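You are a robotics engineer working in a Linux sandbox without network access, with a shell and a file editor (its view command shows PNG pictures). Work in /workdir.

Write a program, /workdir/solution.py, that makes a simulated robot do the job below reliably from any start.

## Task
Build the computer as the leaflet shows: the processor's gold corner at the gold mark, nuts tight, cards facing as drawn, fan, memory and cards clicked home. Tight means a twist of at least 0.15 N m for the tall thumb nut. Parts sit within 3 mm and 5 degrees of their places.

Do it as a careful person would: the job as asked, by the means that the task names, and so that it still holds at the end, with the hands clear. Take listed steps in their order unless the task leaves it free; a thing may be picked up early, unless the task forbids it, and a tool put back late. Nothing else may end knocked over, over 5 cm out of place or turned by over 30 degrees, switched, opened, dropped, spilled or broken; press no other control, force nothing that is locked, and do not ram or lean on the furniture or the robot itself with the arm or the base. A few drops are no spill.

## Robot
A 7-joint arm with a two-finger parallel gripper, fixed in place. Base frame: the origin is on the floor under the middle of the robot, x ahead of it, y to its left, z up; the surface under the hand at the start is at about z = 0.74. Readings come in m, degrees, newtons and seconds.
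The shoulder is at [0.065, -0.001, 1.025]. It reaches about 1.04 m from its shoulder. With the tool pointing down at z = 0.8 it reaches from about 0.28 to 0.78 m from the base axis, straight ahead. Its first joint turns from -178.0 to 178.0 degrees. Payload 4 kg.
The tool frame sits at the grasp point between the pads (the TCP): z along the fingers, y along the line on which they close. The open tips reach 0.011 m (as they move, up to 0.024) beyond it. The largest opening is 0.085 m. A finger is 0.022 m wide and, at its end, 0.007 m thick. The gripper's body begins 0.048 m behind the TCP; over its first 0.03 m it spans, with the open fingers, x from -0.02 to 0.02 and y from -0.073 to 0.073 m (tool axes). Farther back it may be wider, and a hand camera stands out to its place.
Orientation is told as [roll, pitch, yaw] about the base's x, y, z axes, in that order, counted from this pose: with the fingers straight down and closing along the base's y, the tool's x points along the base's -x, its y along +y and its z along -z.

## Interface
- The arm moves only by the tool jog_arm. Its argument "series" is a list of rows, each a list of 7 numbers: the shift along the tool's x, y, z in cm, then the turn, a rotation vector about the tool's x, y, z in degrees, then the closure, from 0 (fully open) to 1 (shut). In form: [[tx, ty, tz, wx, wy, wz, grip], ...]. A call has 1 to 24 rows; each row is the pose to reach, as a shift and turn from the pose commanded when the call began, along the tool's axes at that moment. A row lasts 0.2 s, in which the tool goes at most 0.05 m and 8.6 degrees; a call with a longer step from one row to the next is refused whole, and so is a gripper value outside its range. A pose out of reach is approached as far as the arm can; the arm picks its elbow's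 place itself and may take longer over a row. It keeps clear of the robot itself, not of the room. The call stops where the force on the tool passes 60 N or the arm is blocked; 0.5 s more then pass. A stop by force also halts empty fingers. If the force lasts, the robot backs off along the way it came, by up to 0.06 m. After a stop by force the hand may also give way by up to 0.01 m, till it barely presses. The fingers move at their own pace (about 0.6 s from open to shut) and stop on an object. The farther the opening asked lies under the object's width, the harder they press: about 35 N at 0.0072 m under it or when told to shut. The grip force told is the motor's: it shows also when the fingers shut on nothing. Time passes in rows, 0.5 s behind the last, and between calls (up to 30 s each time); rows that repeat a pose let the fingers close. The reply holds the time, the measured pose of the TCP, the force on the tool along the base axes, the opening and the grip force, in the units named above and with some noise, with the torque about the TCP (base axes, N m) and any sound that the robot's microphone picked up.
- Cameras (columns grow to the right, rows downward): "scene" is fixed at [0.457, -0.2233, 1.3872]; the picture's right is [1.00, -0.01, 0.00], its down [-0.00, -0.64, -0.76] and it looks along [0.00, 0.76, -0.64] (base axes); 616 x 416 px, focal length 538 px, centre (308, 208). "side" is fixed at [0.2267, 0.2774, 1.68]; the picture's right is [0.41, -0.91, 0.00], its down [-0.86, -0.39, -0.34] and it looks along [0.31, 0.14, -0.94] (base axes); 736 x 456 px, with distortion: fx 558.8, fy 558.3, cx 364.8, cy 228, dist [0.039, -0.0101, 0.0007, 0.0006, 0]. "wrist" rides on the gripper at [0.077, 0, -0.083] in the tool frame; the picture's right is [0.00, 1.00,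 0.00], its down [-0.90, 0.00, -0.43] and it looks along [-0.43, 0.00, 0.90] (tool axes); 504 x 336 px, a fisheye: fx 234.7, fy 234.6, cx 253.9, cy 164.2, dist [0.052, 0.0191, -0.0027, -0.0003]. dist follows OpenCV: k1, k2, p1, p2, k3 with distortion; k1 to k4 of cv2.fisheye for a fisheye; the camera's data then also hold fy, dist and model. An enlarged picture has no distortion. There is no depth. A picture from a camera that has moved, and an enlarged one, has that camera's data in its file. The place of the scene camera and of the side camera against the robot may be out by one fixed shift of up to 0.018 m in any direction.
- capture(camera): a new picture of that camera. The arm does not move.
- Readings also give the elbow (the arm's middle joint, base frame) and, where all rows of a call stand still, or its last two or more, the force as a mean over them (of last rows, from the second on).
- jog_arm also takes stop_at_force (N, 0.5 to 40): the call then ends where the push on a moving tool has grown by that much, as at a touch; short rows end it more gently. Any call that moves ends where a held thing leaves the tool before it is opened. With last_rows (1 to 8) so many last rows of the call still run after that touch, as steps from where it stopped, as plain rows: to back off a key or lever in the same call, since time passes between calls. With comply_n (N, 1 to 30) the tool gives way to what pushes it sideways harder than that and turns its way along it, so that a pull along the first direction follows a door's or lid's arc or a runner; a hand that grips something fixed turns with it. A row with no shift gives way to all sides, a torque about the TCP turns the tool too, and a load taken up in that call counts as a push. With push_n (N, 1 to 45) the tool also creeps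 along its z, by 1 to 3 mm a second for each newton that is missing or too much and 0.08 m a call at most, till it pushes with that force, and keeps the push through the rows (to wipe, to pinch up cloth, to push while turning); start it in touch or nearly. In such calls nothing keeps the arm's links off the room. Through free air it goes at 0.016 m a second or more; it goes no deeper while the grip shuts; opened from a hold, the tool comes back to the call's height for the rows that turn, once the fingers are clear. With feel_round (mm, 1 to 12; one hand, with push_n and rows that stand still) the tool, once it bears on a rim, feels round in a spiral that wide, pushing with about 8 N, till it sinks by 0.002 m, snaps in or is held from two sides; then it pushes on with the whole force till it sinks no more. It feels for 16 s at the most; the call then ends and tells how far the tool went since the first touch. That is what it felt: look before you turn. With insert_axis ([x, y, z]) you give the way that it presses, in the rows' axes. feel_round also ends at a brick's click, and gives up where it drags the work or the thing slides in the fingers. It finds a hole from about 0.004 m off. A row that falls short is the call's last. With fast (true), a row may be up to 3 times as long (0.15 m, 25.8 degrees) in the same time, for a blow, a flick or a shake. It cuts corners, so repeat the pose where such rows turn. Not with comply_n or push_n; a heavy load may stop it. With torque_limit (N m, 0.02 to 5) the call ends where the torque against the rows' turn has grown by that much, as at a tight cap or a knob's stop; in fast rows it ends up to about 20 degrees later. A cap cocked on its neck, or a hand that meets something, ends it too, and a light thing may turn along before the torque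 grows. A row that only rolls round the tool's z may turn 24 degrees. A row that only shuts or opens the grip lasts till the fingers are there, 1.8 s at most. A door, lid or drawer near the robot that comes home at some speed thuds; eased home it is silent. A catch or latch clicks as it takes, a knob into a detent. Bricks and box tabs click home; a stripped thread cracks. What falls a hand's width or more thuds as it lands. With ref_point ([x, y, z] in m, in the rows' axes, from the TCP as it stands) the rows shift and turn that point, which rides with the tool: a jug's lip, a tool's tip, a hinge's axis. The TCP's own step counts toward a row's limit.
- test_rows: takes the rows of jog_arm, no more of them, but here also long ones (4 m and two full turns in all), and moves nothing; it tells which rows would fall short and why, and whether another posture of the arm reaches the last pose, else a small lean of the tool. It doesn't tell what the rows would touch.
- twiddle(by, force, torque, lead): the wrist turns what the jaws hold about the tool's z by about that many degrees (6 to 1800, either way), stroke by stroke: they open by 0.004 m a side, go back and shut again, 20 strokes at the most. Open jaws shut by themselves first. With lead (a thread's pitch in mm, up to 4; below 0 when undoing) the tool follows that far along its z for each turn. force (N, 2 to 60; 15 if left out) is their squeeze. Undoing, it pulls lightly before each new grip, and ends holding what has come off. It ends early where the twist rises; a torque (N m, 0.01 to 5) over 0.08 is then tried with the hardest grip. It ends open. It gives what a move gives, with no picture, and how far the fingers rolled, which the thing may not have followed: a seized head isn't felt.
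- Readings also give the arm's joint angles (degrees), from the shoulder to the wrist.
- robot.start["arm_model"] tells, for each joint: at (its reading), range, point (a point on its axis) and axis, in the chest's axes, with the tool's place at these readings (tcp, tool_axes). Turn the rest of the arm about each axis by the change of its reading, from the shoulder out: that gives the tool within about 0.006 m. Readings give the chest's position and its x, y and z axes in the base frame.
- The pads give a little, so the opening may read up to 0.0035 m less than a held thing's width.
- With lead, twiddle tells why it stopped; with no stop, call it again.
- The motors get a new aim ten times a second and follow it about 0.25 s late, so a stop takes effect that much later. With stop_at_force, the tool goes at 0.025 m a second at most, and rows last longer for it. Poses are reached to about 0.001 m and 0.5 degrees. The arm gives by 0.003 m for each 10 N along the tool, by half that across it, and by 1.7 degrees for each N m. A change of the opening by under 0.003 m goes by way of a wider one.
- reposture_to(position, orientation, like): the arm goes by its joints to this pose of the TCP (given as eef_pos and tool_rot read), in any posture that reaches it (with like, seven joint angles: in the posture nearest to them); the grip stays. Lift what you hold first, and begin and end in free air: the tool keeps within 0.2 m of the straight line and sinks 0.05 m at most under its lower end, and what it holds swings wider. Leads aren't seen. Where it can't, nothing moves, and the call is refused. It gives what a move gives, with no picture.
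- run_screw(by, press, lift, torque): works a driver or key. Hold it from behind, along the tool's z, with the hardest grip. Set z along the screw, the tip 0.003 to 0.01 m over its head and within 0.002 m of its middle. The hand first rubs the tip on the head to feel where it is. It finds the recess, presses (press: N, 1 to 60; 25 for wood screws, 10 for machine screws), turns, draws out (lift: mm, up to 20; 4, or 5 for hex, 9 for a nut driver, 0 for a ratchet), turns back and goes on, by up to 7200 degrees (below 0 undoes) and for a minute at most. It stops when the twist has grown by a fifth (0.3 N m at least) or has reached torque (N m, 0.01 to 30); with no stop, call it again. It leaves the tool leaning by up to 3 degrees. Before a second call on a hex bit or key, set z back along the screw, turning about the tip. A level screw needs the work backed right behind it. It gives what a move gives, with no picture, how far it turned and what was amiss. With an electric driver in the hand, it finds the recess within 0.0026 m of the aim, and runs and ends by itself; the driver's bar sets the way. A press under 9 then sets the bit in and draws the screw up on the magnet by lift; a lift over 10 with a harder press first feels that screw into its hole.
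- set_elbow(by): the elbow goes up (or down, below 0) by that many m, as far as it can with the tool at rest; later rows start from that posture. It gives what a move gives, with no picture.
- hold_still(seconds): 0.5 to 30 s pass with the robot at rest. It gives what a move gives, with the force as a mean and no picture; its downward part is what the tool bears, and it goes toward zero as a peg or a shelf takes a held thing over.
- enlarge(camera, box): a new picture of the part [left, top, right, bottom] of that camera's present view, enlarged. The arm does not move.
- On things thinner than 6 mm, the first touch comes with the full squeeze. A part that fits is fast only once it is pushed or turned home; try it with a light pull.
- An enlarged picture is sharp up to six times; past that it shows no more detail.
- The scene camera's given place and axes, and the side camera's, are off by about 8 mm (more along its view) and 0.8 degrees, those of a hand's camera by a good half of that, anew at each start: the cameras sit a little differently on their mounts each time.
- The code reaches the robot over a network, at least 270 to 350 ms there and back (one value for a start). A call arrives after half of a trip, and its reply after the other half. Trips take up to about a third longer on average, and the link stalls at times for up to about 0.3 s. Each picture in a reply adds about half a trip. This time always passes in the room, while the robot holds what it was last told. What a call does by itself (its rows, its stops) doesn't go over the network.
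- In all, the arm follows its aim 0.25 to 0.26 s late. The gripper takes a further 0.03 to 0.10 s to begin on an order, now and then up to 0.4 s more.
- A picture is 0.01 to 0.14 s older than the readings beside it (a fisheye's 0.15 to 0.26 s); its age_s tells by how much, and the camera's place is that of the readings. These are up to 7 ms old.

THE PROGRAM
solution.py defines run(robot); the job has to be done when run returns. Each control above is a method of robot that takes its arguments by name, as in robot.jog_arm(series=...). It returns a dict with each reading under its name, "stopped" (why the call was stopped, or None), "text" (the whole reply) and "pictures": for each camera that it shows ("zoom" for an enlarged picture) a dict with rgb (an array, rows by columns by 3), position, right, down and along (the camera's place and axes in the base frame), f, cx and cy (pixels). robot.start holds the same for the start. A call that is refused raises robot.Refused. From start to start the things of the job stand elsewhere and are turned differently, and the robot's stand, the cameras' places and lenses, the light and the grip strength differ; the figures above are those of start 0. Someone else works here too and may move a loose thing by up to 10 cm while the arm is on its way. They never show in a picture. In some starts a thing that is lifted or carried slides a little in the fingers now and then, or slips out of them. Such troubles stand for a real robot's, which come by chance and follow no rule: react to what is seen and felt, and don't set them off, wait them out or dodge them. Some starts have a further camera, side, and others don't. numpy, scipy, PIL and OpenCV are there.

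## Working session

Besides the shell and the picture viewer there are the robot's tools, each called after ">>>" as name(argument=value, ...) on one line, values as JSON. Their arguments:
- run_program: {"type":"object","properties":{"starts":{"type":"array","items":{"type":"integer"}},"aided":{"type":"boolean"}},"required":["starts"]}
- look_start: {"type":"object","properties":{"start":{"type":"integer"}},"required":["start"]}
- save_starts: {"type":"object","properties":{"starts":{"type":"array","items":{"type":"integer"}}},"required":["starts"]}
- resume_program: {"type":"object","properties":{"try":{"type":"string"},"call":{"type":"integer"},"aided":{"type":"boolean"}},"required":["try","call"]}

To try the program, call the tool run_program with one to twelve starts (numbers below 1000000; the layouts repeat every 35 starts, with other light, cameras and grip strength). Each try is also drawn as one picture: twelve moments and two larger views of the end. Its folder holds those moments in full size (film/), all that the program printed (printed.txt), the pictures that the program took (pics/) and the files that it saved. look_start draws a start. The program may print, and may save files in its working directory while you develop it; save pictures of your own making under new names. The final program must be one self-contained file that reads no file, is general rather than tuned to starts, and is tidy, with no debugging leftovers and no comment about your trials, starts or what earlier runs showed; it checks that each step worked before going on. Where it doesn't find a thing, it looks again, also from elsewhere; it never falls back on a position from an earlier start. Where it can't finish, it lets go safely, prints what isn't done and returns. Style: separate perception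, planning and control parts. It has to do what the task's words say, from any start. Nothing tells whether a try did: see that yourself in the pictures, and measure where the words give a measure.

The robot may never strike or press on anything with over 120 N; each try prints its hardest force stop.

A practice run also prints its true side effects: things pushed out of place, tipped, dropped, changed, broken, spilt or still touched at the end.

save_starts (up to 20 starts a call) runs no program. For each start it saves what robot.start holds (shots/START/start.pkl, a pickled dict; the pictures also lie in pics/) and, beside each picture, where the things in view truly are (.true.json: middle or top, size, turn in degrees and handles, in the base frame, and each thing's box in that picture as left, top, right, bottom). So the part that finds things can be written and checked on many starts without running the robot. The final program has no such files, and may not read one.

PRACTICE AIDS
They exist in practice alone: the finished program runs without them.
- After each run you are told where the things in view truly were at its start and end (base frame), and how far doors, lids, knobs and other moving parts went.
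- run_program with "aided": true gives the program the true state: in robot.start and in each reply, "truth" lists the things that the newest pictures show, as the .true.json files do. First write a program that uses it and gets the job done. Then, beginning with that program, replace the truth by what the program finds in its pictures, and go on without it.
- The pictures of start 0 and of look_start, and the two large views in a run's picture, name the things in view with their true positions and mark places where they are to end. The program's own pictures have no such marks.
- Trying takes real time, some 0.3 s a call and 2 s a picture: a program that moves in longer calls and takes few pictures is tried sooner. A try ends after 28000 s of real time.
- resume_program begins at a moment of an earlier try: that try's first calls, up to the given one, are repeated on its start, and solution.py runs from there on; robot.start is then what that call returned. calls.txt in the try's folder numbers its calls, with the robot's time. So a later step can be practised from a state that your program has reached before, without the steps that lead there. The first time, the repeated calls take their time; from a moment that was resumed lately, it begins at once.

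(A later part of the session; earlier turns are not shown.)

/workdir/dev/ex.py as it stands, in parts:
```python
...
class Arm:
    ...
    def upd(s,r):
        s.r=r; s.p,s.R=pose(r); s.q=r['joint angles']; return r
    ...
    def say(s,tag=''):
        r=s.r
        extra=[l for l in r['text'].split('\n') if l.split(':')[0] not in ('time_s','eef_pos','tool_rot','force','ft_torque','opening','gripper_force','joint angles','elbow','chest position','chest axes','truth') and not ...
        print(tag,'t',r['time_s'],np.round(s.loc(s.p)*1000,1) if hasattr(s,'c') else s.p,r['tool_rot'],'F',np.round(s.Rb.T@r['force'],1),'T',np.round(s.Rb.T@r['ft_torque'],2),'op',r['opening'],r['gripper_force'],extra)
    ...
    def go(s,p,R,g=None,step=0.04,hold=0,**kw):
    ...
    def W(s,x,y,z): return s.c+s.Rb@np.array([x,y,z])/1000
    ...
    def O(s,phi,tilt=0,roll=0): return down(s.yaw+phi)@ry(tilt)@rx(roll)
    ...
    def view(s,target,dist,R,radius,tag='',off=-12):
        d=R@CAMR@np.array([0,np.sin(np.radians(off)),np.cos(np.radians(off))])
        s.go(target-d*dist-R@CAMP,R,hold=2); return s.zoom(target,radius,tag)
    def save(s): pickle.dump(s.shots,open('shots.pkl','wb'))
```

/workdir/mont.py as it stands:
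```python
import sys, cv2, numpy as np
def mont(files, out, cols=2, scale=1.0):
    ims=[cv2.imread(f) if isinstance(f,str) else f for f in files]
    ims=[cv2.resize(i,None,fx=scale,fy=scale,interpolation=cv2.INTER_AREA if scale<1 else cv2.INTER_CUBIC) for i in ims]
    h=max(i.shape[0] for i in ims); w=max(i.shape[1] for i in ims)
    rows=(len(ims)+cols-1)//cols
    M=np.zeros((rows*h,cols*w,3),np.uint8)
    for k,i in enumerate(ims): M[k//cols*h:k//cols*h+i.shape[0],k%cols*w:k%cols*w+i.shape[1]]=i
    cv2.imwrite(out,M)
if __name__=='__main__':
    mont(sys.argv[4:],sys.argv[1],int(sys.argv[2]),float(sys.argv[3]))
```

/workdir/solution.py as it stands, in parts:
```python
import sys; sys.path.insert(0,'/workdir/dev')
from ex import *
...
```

View /workdir/v/b.png

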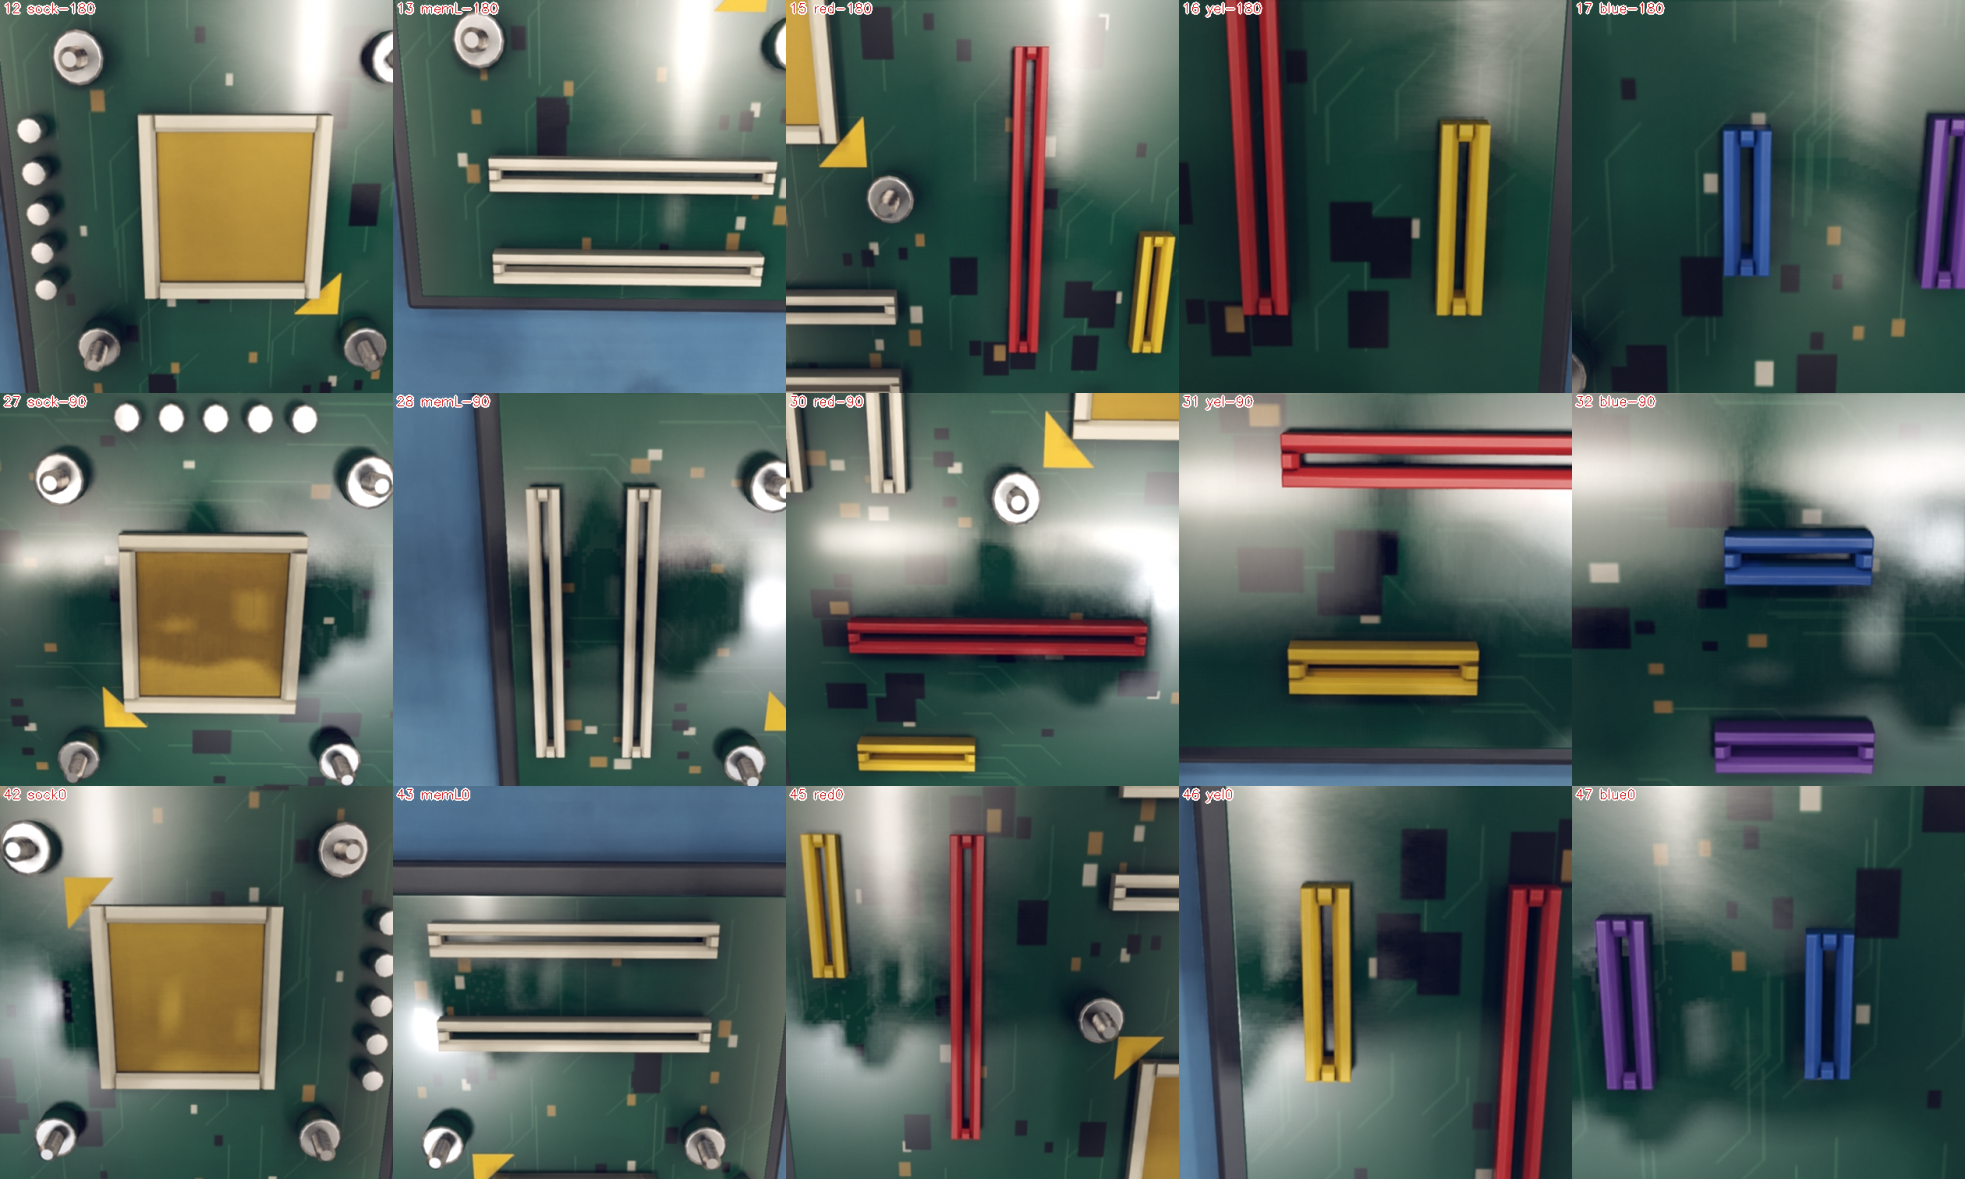

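View /workdir/v/c.png

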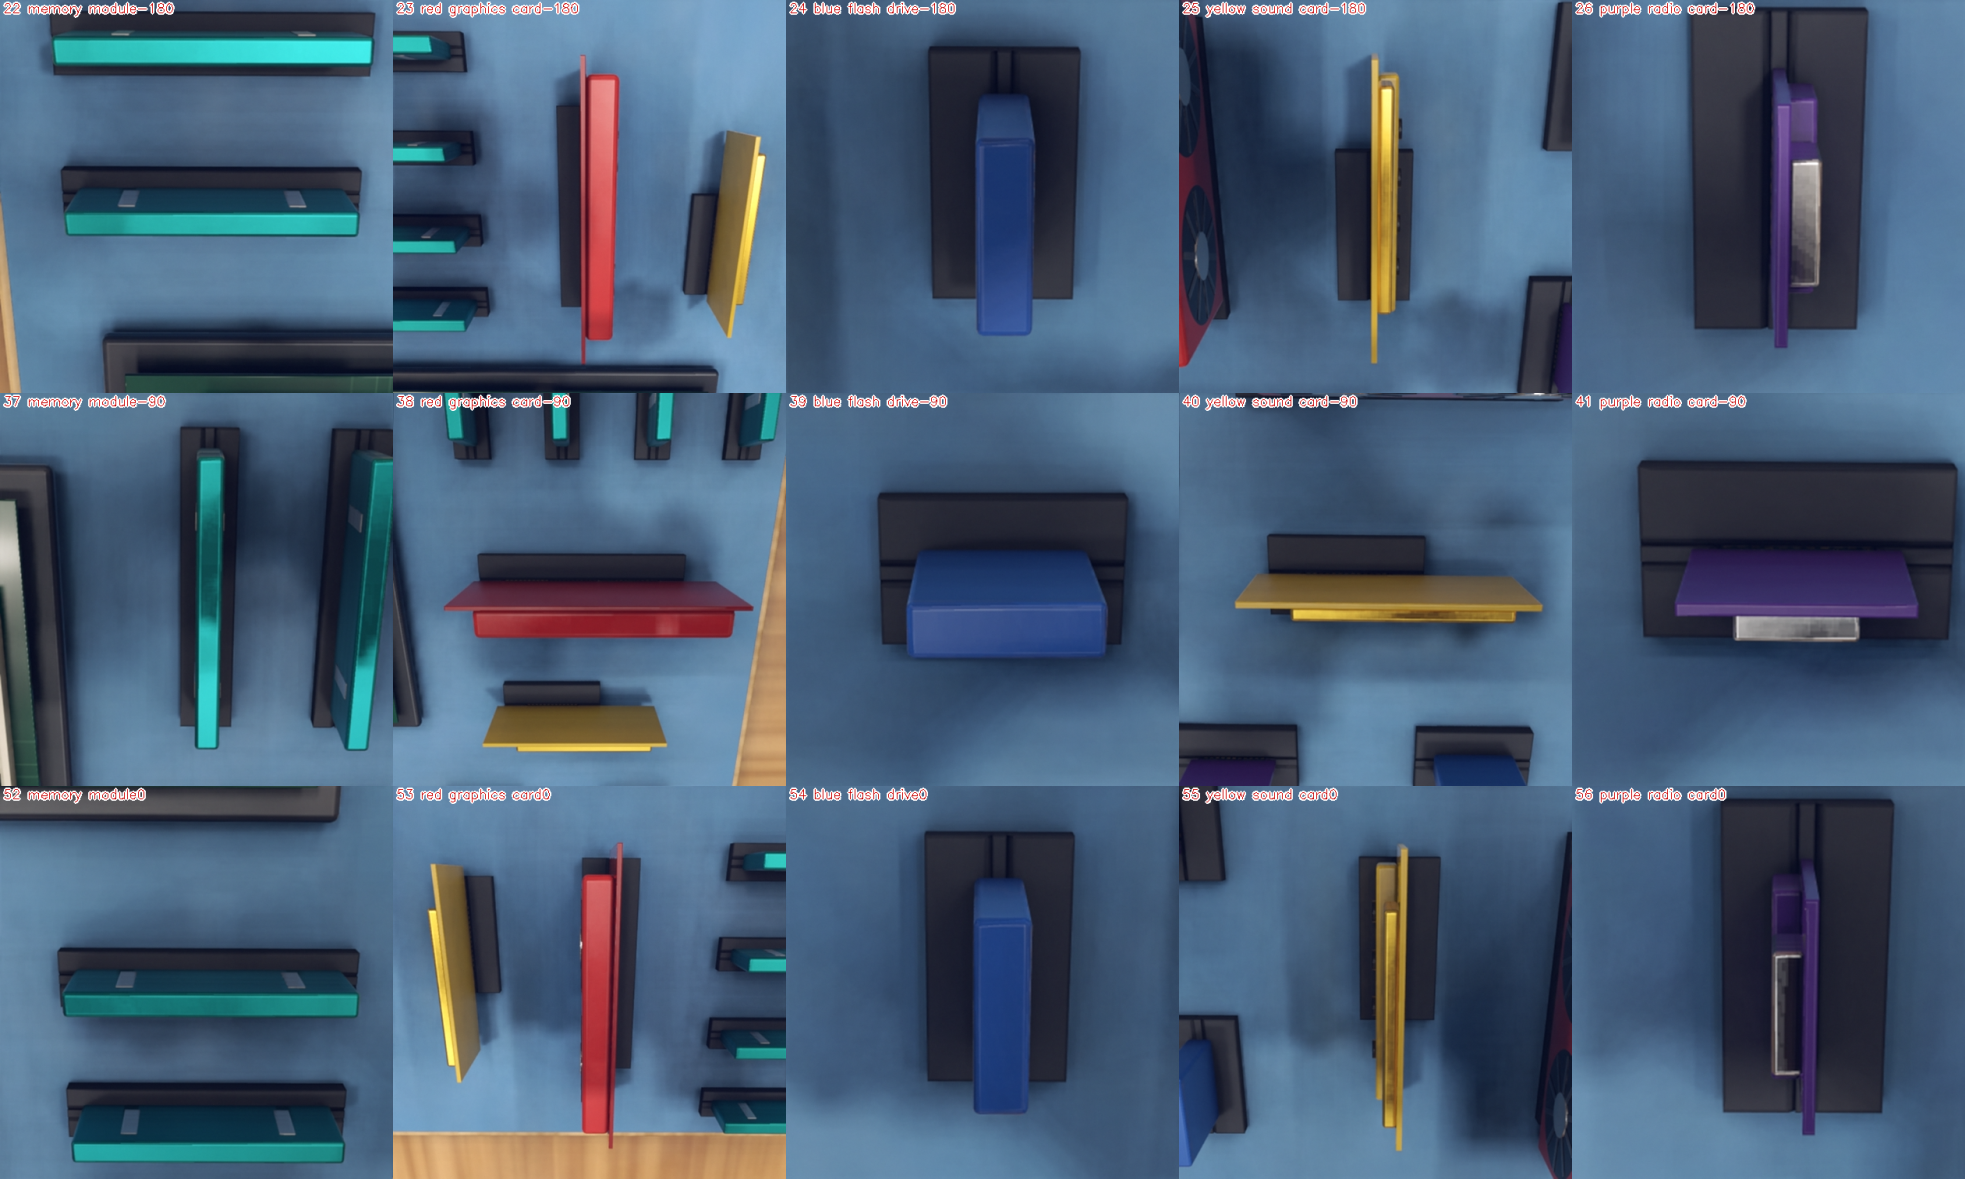

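View /workdir/v/a.png

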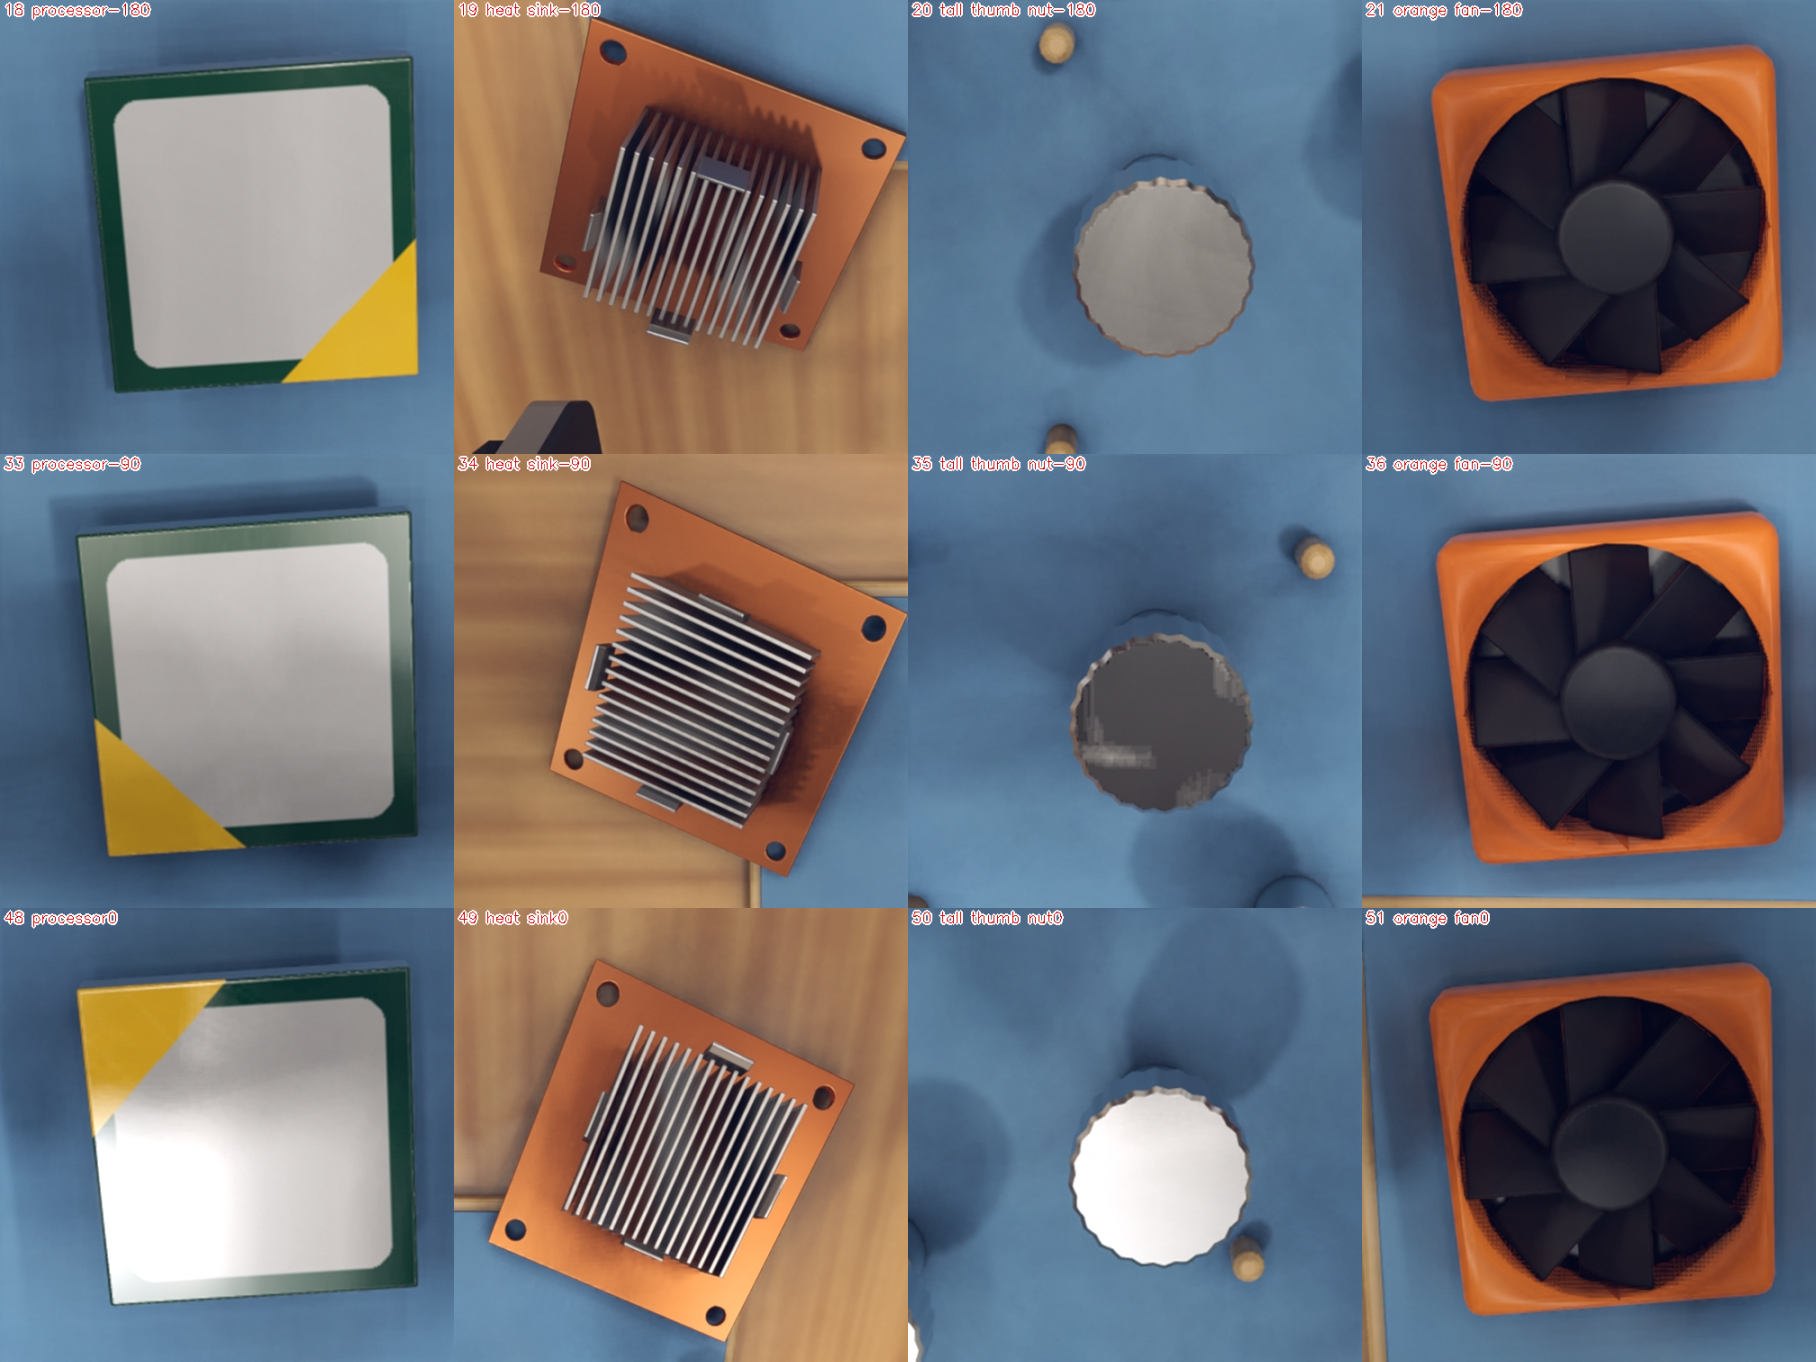

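```bash
cd /workdir; cat > dev/ba.py <<'E'
import sys,pickle,cv2,numpy as np
from scipy.spatial.transform import Rotation as Rot
from scipy.optimize import least_squares
def cam(s,he=np.zeros(6)):
    R=np.array([s['right'],s['down'],s['along']]).T; u,_,vt=np.linalg.svd(R); R=u@vt
    return s['position']+R@he[:3], R@Rot.from_rotvec(he[3:]).as_matrix()
def rays(s,uv,he):
    C,R=cam(s,he); d=np.c_[(uv[:,0]-s['cx'])/s['f'],(uv[:,1]-s['cy'])/s['f'],np.ones(len(uv))]@R.T
    return C,d/np.linalg.norm(d,axis=1)[:,None]
def ortho(s,he,c,yaw,z,x0,x1,y0,y1,res,po=0.0):
    C,R=cam(s,he); a=np.radians(yaw)
    X,Y=np.meshgrid(np.arange(x0,x1,res),np.arange(y1,y0,-res))
    P=np.stack([X*np.cos(a)-Y*np.sin(a),X*np.sin(a)+Y*np.cos(a),X*0+z],-1)/1000+c
    q=(P-C)@R
    return cv2.remap(s['rgb'],(q[...,0]/q[...,2]*s['f']+s['cx']-po).astype('f4'),(q[...,1]/q[...,2]*s['f']+s['cy']-po).astype('f4'),cv2.INTER_CUBIC)
if __name__=='__main__':
    S=pickle.load(open('runs/005_start0/shots.pkl','rb'))
    print([(s['f'],s['cx'],s['cy'],s['box']) for s in S[:4]])
    c=np.array([.517,.429,.751]); yaw=-45
    sift=cv2.SIFT_create(contrastThreshold=0.02,enable_precise_upscale=True)
    ids=[i for i,s in enumerate(S) if s['tag'][:3] in('boa','soc','mem','red','yel','blu') and 'card' not in s['tag'] and 'mod' not in s['tag'] and 'dri' not in s['tag']]
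    F={}
    for i in ids:
        o=ortho(S[i],np.zeros(6),c,yaw,12,-110,110,-100,100,0.3)
        k,d=sift.detectAndCompute(cv2.cvtColor(o,cv2.COLOR_RGB2GRAY),None)
        p=np.array([x.pt for x in k]); X=-110+p[:,0]*.3; Y=100-p[:,1]*.3
        a=np.radians(yaw); P=np.c_[X*np.cos(a)-Y*np.sin(a),X*np.sin(a)+Y*np.cos(a),X*0+12]/1000+c
        C,R=cam(S[i]); q=(P-C)@R; uv=q[:,:2]/q[:,2:]*S[i]['f']+[S[i]['cx'],S[i]['cy']]
        ok=(uv>8).all(1)&(uv<495).all(1)&(np.array([x.size for x in k])<14)
        F[i]=(uv[ok],d[ok],np.c_[X,Y][ok])
    M=[]
    for i in ids:
        for j in ids:
            if j<=i: continue
            m=cv2.BFMatcher(crossCheck=True).match(F[i][1],F[j][1])
            m=[x for x in m if x.distance<170 and np.linalg.norm(F[i][2][x.queryIdx]-F[j][2][x.trainIdx])<20]
            if len(m)<10: continue
            A=F[i][2][[x.queryIdx for x in m]];B=F[j][2][[x.trainIdx for x in m]]
            H,inl=cv2.estimateAffine2D(A,B,ransacReprojThreshold=0.4); inl=inl.ravel()>0
            if inl.sum()<9: continue
            M.append((i,j,F[i][0][[x.queryIdx for x in m]][inl],F[j][0][[x.trainIdx for x in m]][inl]))
    print(len(M),sum(len(m[2]) for m in M))
    def res(x):
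        o=[]
        for i,j,a,b in M:
            P=[]
            for k,u in((i,a),(j,b)):
                C,d=rays(S[k],u+x[7],x[:6]); P.append(C+d*((x[6]-C[2])/d[:,2])[:,None])
            o.append(((P[0]-P[1])[:,:2]*1000).ravel())
        return np.concatenate(o)
    r=least_squares(res,[0]*6+[.763,0],loss='cauchy',f_scale=.2,x_scale=[.001]*3+[.005]*3+[.001,1])
    print(r.x[:3]*1000,np.degrees(r.x[3:6]),r.x[6:],np.median(abs(r.fun)),np.percentile(abs(r.fun),90))
    np.save('dev/he0.npy',r.x)
    k=0
    for i,j,a,b in M[:25]:
        print(i,j,len(a),np.round(np.median(r.fun[k:k+2*len(a)].reshape(-1,2),0),2),end=' | '); k+=2*len(a)
E
python3 dev/ba.py
```

```text
[(529.1, 251.5, 389.7, [159, 20, 349, 209]), (525.1, 252.9, 389.1, [158, 19, 349, 210]), (527.1, 250.0, 385.1, [159, 21, 350, 211]), (532.0, 264.8, 392.4, [155, 20, 344, 208])]
98 2291
[-2.90158826 -0.23792215  8.19919396] [ 0.20797522  0.0584568  -0.06189182] [0.76970785 0.14073668] 0.17446889199940196 0.7276074427195081
0 1 27 [-0.05 -0.06] | 0 2 23 [0.32 1.15] | 0 3 20 [-0.07 -0.05] | 0 4 10 [0.45 0.71] | 0 6 44 [-0.1  -0.16] | 0 8 11 [-0.11  0.06] | 0 9 28 [0.59 0.55] | 0 10 32 [-0.07  0.01] | 0 11 20 [-0.02 -0.33] | 0 15 19 [0.16 0.03] | 0 45 11 [-0.15  0.03] | 1 2 31 [0.26 0.34] | 1 3 35 [ 0.23 -0.1 ] | 1 4 16 [0.32 1.55] | 1 6 83 [ 0.03 -0.16] | 1 7 9 [1.74 0.26] | 1 8 25 [0.02 0.17] | 1 9 53 [0.01 0.42] | 1 10 26 [0.13 0.05] | 1 11 77 [ 0.23 -0.34] | 1 15 13 [0.2  0.08] | 2 3 16 [-0.17 -0.27] | 2 4 24 [-0.23 -0.13] | 2 5 10 [ 1.22 -0.29] | 2 6 21 [-0.14 -0.42] | 
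```

```bash
cd /workdir; cat > dev/t1.py <<'E'
import sys; sys.path[:0]=['/workdir','/workdir/dev']
from ba import *
from mont import mont
S=pickle.load(open('runs/005_start0/shots.pkl','rb'))
he=np.load('dev/he0.npy')[:6]
c=np.array([.517,.429,.751]); yaw=-45
def grid(o,x0,x1,y0,y1,res,st=10):
    o=o[...,::-1].copy()
    for x in range(int(np.ceil(x0/st))*st,int(x1),st):
        u=int((x-x0)/res); cv2.line(o,(u,0),(u,8),(255,255,255),1); cv2.putText(o,str(x),(u-10,20),0,.35,(255,255,255))
        for y in range(int(np.ceil(y0/st))*st,int(y1),st):
            v=int((y1-y)/res); cv2.circle(o,(u,v),1,(255,0,255),-1); cv2.putText(o,str(y),(0,v+3),0,.35,(255,255,255))
    return o
if __name__=='__main__':
    acc=np.median([ortho(S[i],he,c,yaw,23,-120,120,-105,105,.2) for i in (0,2,4,5,7,8,10)],0).astype(np.uint8)
    cv2.imwrite('v/a.png',grid(acc,-120,120,-105,105,.2))
E
python3 dev/t1.py
```

```text
(no output)
```

View /workdir/v/a.png

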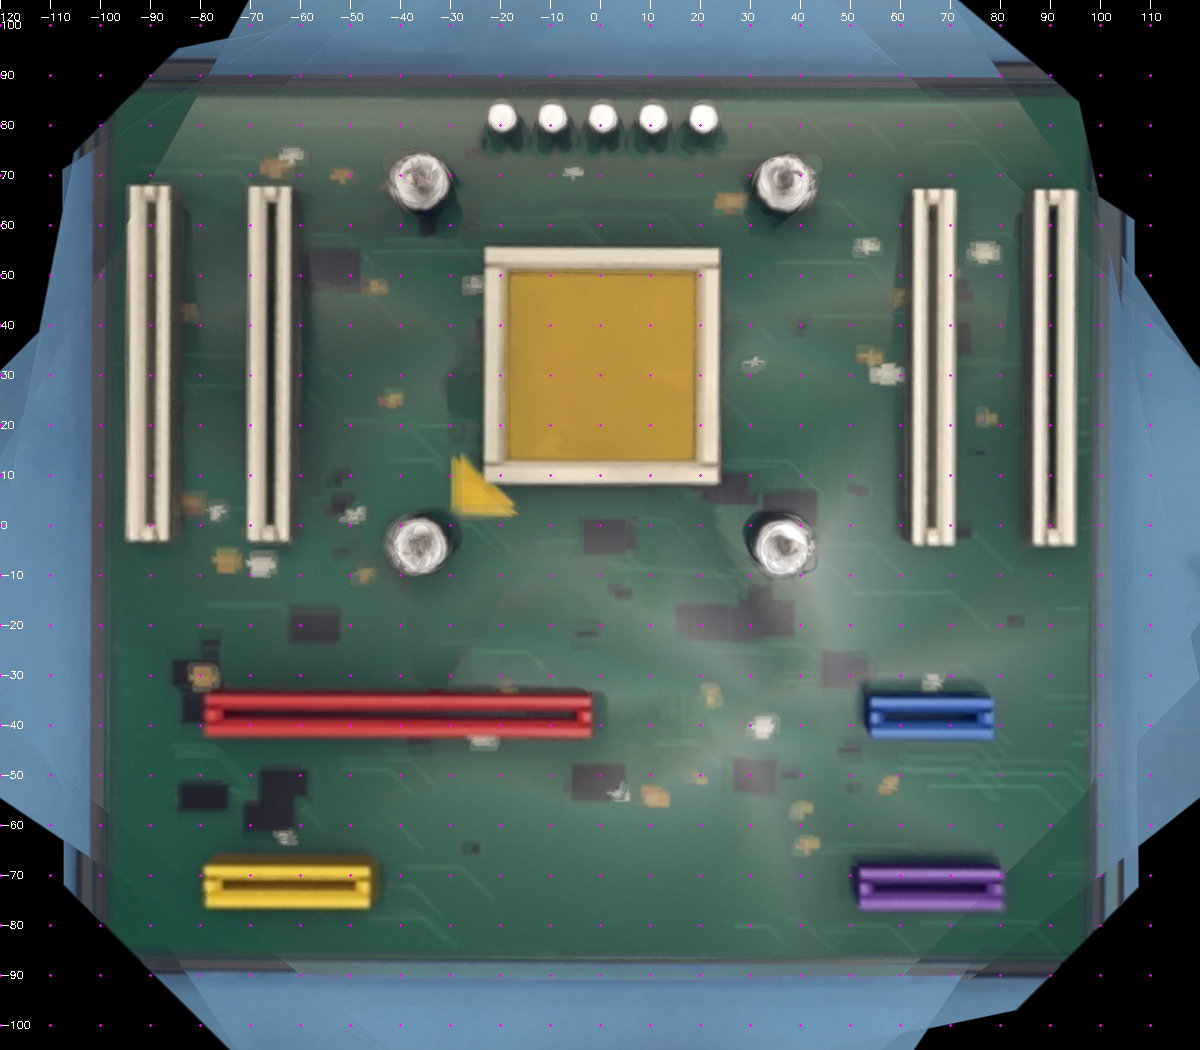

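```bash
cd /workdir; cat > dev/geo.py <<'E'
import numpy as np, cv2
from scipy.spatial.transform import Rotation
def unit(v): return v/np.linalg.norm(v,axis=-1,keepdims=True)
def frame(p=(0,0,0),R=None):
    T=np.eye(4); T[:3,3]=p
    if R is not None: T[:3,:3]=R
    return T
def shift(x=0,y=0,z=0): return frame((x,y,z))
def turn(axis,deg): return frame(R=Rotation.from_euler(axis,deg,degrees=True).as_matrix())
def nudge(v): return frame(v[:3],Rotation.from_rotvec(v[3:6],degrees=True).as_matrix())
def inv(T): return frame(-T[:3,:3].T@T[:3,3],T[:3,:3].T)
def apply(T,P): return np.asarray(P,float)@T[:3,:3].T+T[:3,3]
def gap(A,B):
    D=inv(A)@B; return np.r_[D[:3,3],Rotation.from_matrix(D[:3,:3]).as_rotvec(degrees=True)]
class Solid:
    def __init__(s,poly,z0,z1,smooth=False,use='tbs',place=None,hides=True):
        poly=np.array(poly,float); n=len(poly); nxt=np.roll(poly,-1,0); d=unit(nxt-poly)
        side=np.c_[d[:,1],-d[:,0],np.zeros(n)]; up=np.tile([0,0,1.],(n,1))
        at=lambda q,z: np.c_[q,np.full(n,z)]
        parts={'t':(at(poly,z1),at(nxt,z1),up,side,np.ones(n)),'b':(at(poly,z0),at(nxt,z0),-up,side,np.ones(n)),
               's':(at(poly,z0),at(poly,z1),side,np.roll(side,1,0),np.full(n,not smooth))}
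        T=np.eye(4) if place is None else place; R=T[:3,:3]
        s.edges=[(apply(T,a),apply(T,b),m@R.T,k@R.T,c>0) for a,b,m,k,c in (parts[u] for u in use)]
        s.N=np.r_[side,[[0,0,1],[0,0,-1]]]@R.T
        s.d=np.einsum('ij,ij->i',s.N,apply(T,np.r_[at(poly,z0),[[0,0,z1],[0,0,z0]]])); s.hides=hides
    def blocks(s,eye,P,grow=-0.05):
        room=s.d+grow-s.N@eye; rate=(P-eye)@s.N.T
        with np.errstate(divide='ignore',invalid='ignore'): t=room/rate
        enter=np.where(rate<0,t,0).max(1); leave=np.where(rate>=0,t,1).min(1)
        return np.maximum(enter,0)<np.minimum(leave,1)
def box(x0,x1,y0,y1,z0,z1,**k): return Solid([(x0,y0),(x1,y0),(x1,y1),(x0,y1)],z0,z1,**k)
def slab(x,y,lx,ly,z0,z1,**k): return box(x-lx/2,x+lx/2,y-ly/2,y+ly/2,z0,z1,**k)
def cyl(x,y,r,z0,z1,n=32,**k):
    a=np.arange(n)*2*np.pi/n; return Solid(np.c_[x+r*np.cos(a),y+r*np.sin(a)],z0,z1,smooth=True,**k)
class Model:
    def __init__(s,solids,step=2.0,counts=None):
        s.solids=solids
        E=[e for o in solids for e in o.edges]; own=np.concatenate([np.full(len(e[0]),i) for i,o in enumerate(solids) for e in o.edges])
        A,B,N1,N2,sharp=(np.concatenate([e[k] for e in E]) for k in range(5))
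        L=np.linalg.norm(B-A,axis=1); s.counts=n=np.maximum(1,(L/step).astype(int)) if counts is None else counts
        i=np.repeat(np.arange(len(L)),n); t=np.concatenate([(np.arange(k)+.5)/k for k in n])
        s.P=A[i]+(B-A)[i]*t[:,None]; s.T=unit(B-A+1e-12)[i]; s.N1,s.N2,s.sharp,s.own,s.edge=N1[i],N2[i],sharp[i],own[i],i
    def visible(s,eye):
        v=eye-s.P; f1=(s.N1*v).sum(1)>0; f2=(s.N2*v).sum(1)>0
        ok=(f1!=f2)|(f1&f2&s.sharp)
        for o in s.solids:
            if o.hides: ok[ok]=~o.blocks(eye,s.P[ok])
        return ok
class View:
    def __init__(s,pic):
        s.rgb=pic['rgb']; s.f=pic['f']; s.c=np.array([pic['cx'],pic['cy']])-0.5
        u,_,vt=np.linalg.svd(np.array([pic['right'],pic['down'],pic['along']]).T)
        s.told=frame(np.array(pic['position'])*1000,u@vt); s.pose=s.told
        s.img=cv2.GaussianBlur(s.rgb.astype('f4'),(0,0),0.7); s.tag=pic.get('tag'); s.pic=pic
    def pix(s,q): return q[...,:2]/q[...,2:]*s.f+s.c
    def sample(s,uv): return cv2.remap(s.img,uv[...,0].astype('f4'),uv[...,1].astype('f4'),cv2.INTER_CUBIC,borderMode=cv2.BORDER_REPLICATE)
def match(view,model,M,reach,thr=4.0):
    """M: model->camera.  returns idx, image point, normal, weight"""
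    i=np.flatnonzero(model.visible(inv(M)[:3,3]))
    q=apply(M,model.P[i]); uv=view.pix(q); h,w=view.rgb.shape[:2]
    ok=(q[:,2]>10)&(uv>reach+2).all(1)&(uv<np.array([w,h])-reach-3).all(1); i,q,uv=i[ok],q[ok],uv[ok]
    if not len(i): return i,uv,uv,np.zeros(0)
    t=unit(view.pix(q+.1*model.T[i]@M[:3,:3].T)-uv); n=np.c_[-t[:,1],t[:,0]]
    o=np.arange(-reach-1,reach+1.01,.5)
    prof=sum(view.sample(uv[:,None]+o[:,None]*n[:,None]+k*t[:,None]) for k in(-1.5,0,1.5))/3
    g=np.linalg.norm(prof[:,2:]-prof[:,:-2],axis=2); o=o[1:-1]
    a,b,c=g[:,:-2],g[:,1:-1],g[:,2:]; o=o[1:-1]
    sc=np.where((b>a)&(b>=c)&(b>thr),np.sqrt(b)*np.exp(-.5*(o/(.6*reach))**2),0)
    k=sc.argmax(1); r=np.arange(len(i)); ok=sc[r,k]>0
    a,b,c=a[r,k],b[r,k],c[r,k]; d=o[k]+.25*(a-c)/np.minimum(a-2*b+c,-1e-6)
    return i[ok],(uv+d[:,None]*n)[ok],n[ok],(np.minimum(b,25)/25)[ok]
def solve(setup,x,steps,reaches,prior=None,verbose=False):
    """setup(x)-> list of (view, model, M)"""
    x=np.array(x,float); x0=x.copy(); steps=np.broadcast_to(steps,x.shape)
    for reach in reaches:
        S=setup(x); ms=[match(v,m,M,reach) for v,m,M in S]
        def res(S): return np.concatenate([((v.pix(apply(M,m.P[k[0]]))-k[1])*k[2]).sum(1) for (v,m,M),k in zip(S,ms)])
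        r=res(S); w0=np.concatenate([k[3] for k in ms])
        J=np.stack([(res(setup(x+np.eye(len(x))[j]*steps[j]))-r)/steps[j] for j in range(len(x))],1)
        dx=np.zeros(len(x)); P=np.diag(np.broadcast_to(1/np.square(prior if prior is not None else 1e3),x.shape))
        for it in range(8):
            e=r+J@dx; w=w0/(1+(e/max(.5,reach*.5*.7**it))**2)
            H=J.T@(J*w[:,None])+P; dx=-np.linalg.solve(H,J.T@(w*r)+P@(x-x0))
        x+=dx; e=r+J@dx
        if verbose: print(reach,len(e),np.median(abs(e)).round(3),np.mean(abs(e)<1).round(2))
    return x,e,ms,H
def draw(view,model,M,sc=2,im=None,col=(0,255,255)):
    if im is None: im=cv2.resize(view.rgb[...,::-1],None,fx=sc,fy=sc,interpolation=cv2.INTER_CUBIC)
    ok=model.visible(inv(M)[:3,3])
    for u in view.pix(apply(M,model.P[ok])):
        u=(u+.5)*sc-.5
        if abs(u).max()<5000: cv2.circle(im,(int(u[0]*16),int(u[1]*16)),14,col,-1,cv2.LINE_AA,4)
    return im
E
cat > dev/t2.py <<'E'
import sys,pickle,time; sys.path[:0]=['/workdir','/workdir/dev']
from geo import *
from mont import mont
np.set_printoptions(precision=2,suppress=True,linewidth=180)
S=pickle.load(open('runs/005_start0/shots.pkl','rb'))
V=[View(s) for s in S]
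he=np.load('dev/he0.npy')[:6]; he=np.r_[he[:3]*1000,np.degrees(he[3:])]
B0=shift(517,429,751)@turn('z',-45)
D=dict(sock=47,sockz=22,sy=32,m1=66,m2=90,ml=71.5,mw=9,sz=23,rx=-40.5,ry=-38,rl=77.5,yx=-62.5,yy=-72,yl=33,bx=66,by=-38,bl=25,px=66,py=-72,pl=29,cw=8.6,pz=16)
def board(d,counts=None):
    z=d['pz']; k=dict(use='t')
    so=[slab(0,d['sy'],d['sock'],d['sock'],z,d['sockz'],**k)]+[slab(x,d['sy'],d['mw'],d['ml'],z,d['sz'],**k) for x in(-d['m2'],-d['m1'],d['m1'],d['m2'])]
    so+=[slab(d[c+'x'],d[c+'y'],d[c+'l'],d['cw'],z,d['sz'],**k) for c in 'rybp']
    return Model(so,counts=counts)
m=board(D)
ids=[i for i,s in enumerate(S) if s['tag'][:3] in('boa','soc','mem','red','yel','blu') and 'card' not in s['tag'] and 'mod' not in s['tag'] and 'dri' not in s['tag']]
def setup(x): return [(V[i],m,inv(V[i].told@nudge(x[:6]))@B0@nudge([*x[6:9],0,0,x[9]])) for i in ids]
t=time.time()
x,e,ms,H=solve(setup,np.r_[he,0,0,0,0],.01,[6,4,3,2],verbose=True); print(x,time.time()-t)
keys=[k for k in D if k not in('sy','sz','pz')]
def setup2(x):
    mm=board({**D,**dict(zip(keys,x[10:]))},m.counts)
    return [(V[i],mm,inv(V[i].told@nudge(x[:6]))@B0@nudge([*x[6:9],0,0,x[9]])) for i in ids]
x,e,ms,H=solve(setup2,np.r_[x,[D[k] for k in keys]],.01,[3,2,2],verbose=True); print(x[:10],dict(zip(keys,x[10:].round(2).tolist())))
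SS=setup2(x)
for i,(v,mm,M) in zip(ids,SS):
    y,e,_,_=solve(lambda y:[(v,mm,M@nudge([y[0],y[1],0,0,0,0]))],[0,0],.01,[4,3,2]); print(i,v.tag,y,np.median(abs(e)).round(2),end=' | ')
mont([draw(*SS[k],sc=1.5) for k in (0,1,4,12,13,17)],'v/a.png',3,.85)
np.save('dev/cal0.npy',x[:10])
E
python3 dev/t2.py
```

```text
6 9246 0.808 0.56
4 9147 0.72 0.59
3 9004 0.672 0.62
2 8695 0.594 0.67
[-2.44  0.73  7.14  0.4  -0.02 -0.35  0.06  0.1   1.63  0.07] 0.32178664207458496
3 8974 0.221 0.88
2 9281 0.222 0.97
2 9324 0.224 0.97
[-2.73 -0.02  8.49  0.3  -0.03  0.02  0.11  0.01  1.47 -0.34] {'sock': 46.73, 'sockz': 21.43, 'm1': 65.96, 'm2': 89.92, 'ml': 70.47, 'mw': 7.94, 'rx': -39.97, 'ry': -38.01, 'rl': 76.26, 'yx': -61.88, 'yy': -71.92, 'yl': 32.48, 'bx': 65.97, 'by': -37.89, 'bl': 24.32, 'px': 65.97, 'py': -71.88, 'pl': 28.28, 'cw': 7.75}
0 board50,0 [-0.03 -0.05] 0.17 | 1 board50,20 [-0.    0.08] 0.15 | 2 board0,0 [ 0.08 -0.31] 0.11 | 3 board0,20 [-0.1 -0. ] 0.14 | 4 board-45,0 [ 0.03 -0.02] 0.15 | 5 board-90,0 [0.03 0.16] 0.13 | 6 board-90,20 [-0.11  0.02] 0.1 | 7 board-135,0 [-0.02  0.01] 0.19 | 8 board-180,0 [ 0.12 -0.15] 0.19 | 9 board-180,20 [-0.01 -0.02] 0.16 | 10 board-225,0 [-0.04 -0.11] 0.2 | 11 board-225,20 [-0.33  0.14] 0.17 | 12 sock-180 [-0.24  0.01] 0.19 | 13 memL-180 [0.03 0.04] 0.13 | 14 memR-180 [0.01 0.07] 0.16 | 15 red-180 [-0.17 -0.21] 0.19 | 16 yel-180 [0.04 0.1 ] 0.17 | 17 blue-180 [-0.19  0.03] 0.2 | 27 sock-90 [0.08 0.12] 0.13 | 28 memL-90 [-0.   -0.05] 0.07 | 29 memR-90 [ 0.02 -0.2 ] 0.17 | 30 red-90 [ 0.03 -0.  ] 0.09 | 31 yel-90 [0.09 0.09] 0.39 | 32 blue-90 [0.07 0.07] 0.43 | 42 sock0 [ 0.12 -0.  ] 0.24 | 43 memL0 [-0.   -0.11] 0.2 | 44 memR0 [ 0.01 -0.02] 0.13 | 45 red0 [0.19 0.01] 0.14 | 46 yel0 [-0.   -0.07] 0.2 | 47 blue0 [ 0.15 -0.01] 0.14 | 
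```

View /workdir/v/a.png

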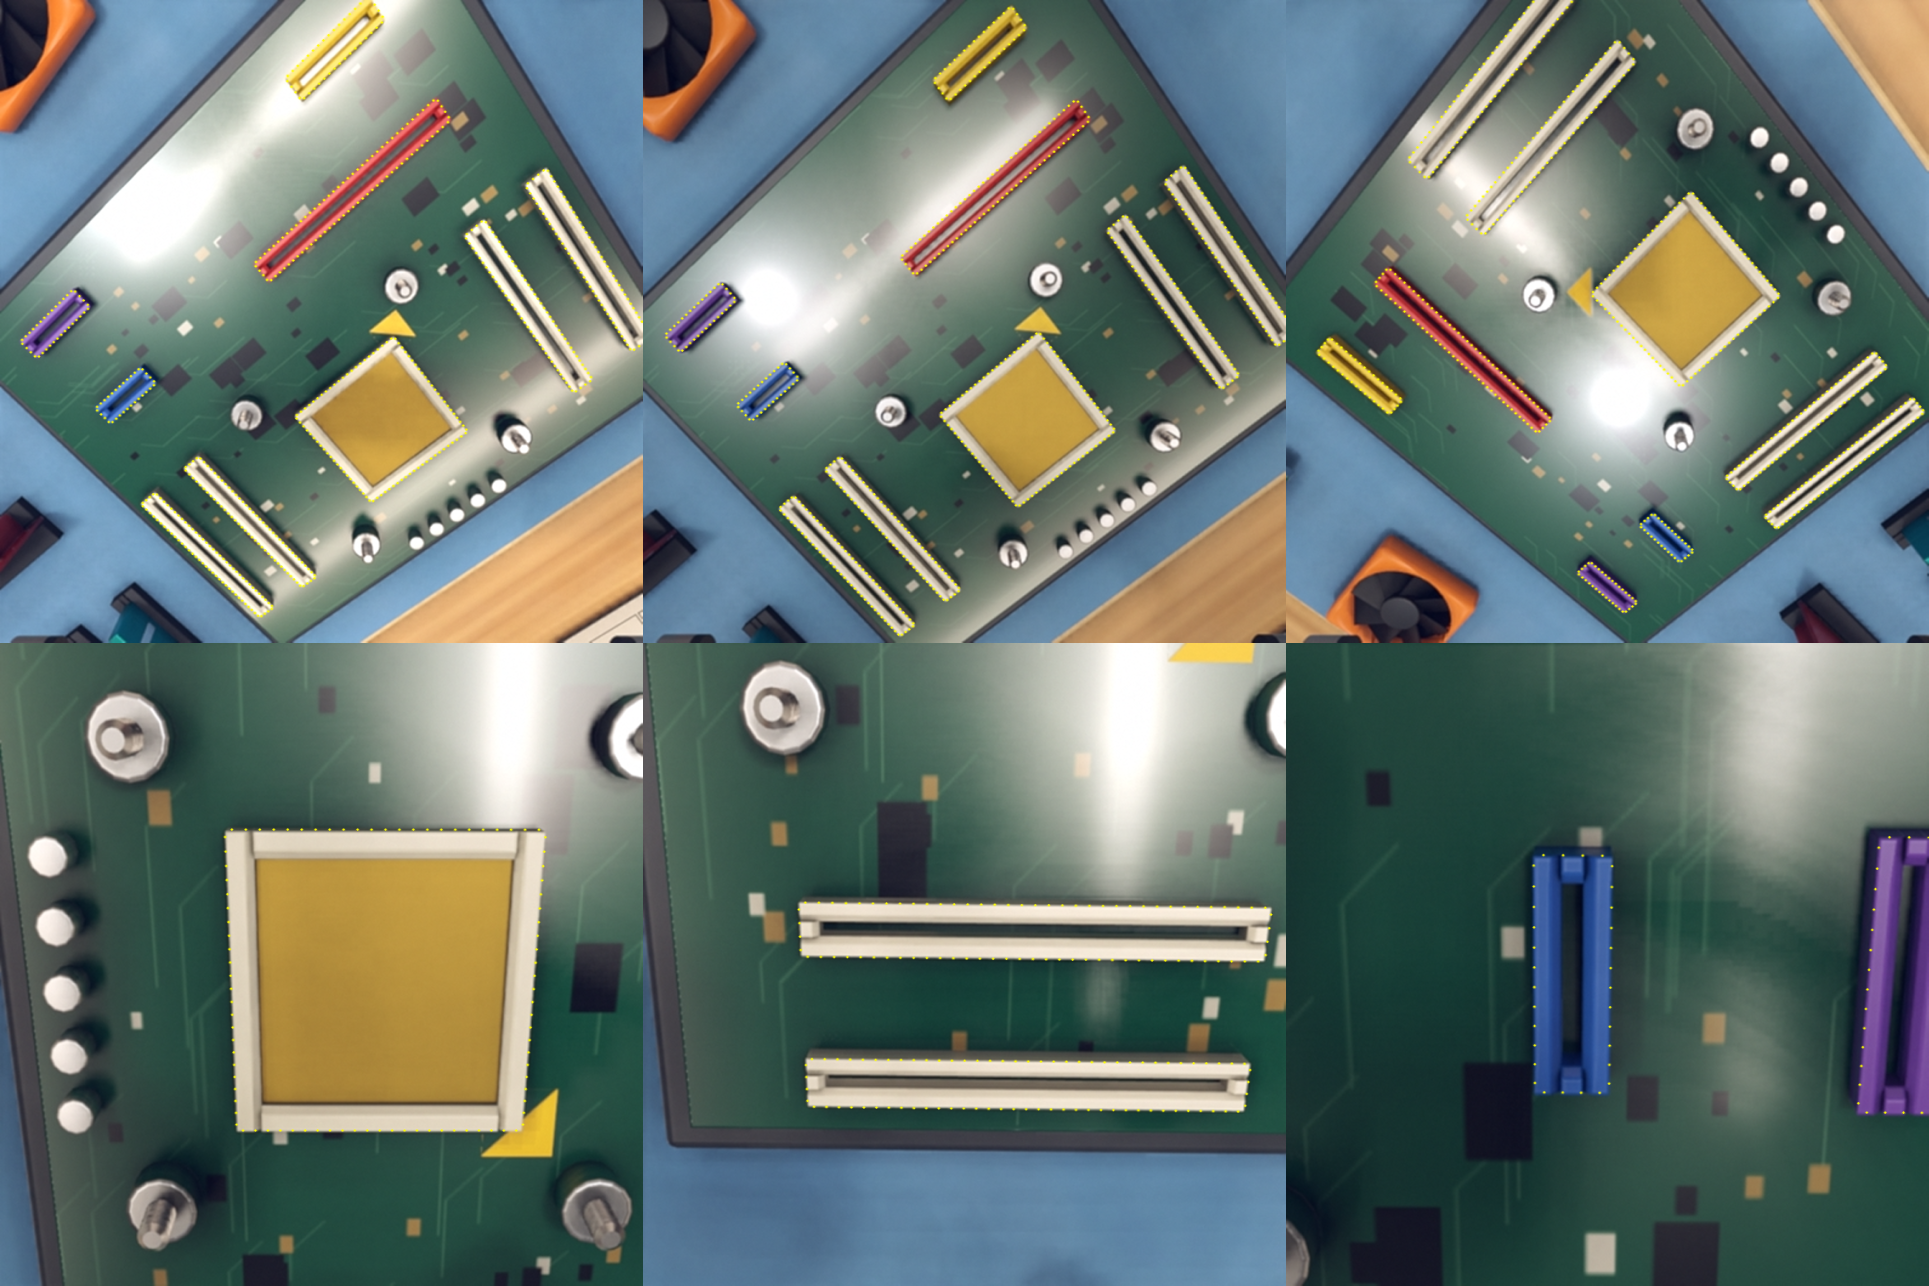

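```bash
cd /workdir; cat > solution.py <<'E'
import sys; sys.path.insert(0,'/workdir/dev')
from ex import *
def run(robot):
    a=Arm(robot)
    T=robot.start['truth']
    b=[t for t in T if t['name']=='main board'][0]
    a.frame([b['centre'][0],b['centre'][1],b['foot_top_z'][0]],b['yaw'])
    a.go(a.W(0,-80,260),a.O(0))
    for phi in (45,0,-45,-180,-225,-268):
        a.go(a.W(0,-100,230),a.O(phi)); r=robot.set_elbow(by=0.1); a.upd(r); a.say(); print(a.q,r['elbow'])
        for t in T:
            if t['name'][:3] in('mem','tal') and t is not [u for u in T if u['name']==t['name']][0]: continue
            c=np.array(t['centre']); rad=max(t['size'])*.72
            if t['name']=='main board': c=a.W(0,32,22); rad=.06
            a.view(c,0.23,a.O(phi,-35),rad,f"{t['name']}{phi}",off=-5)
    a.save()
E
```

```text
(no output)
```

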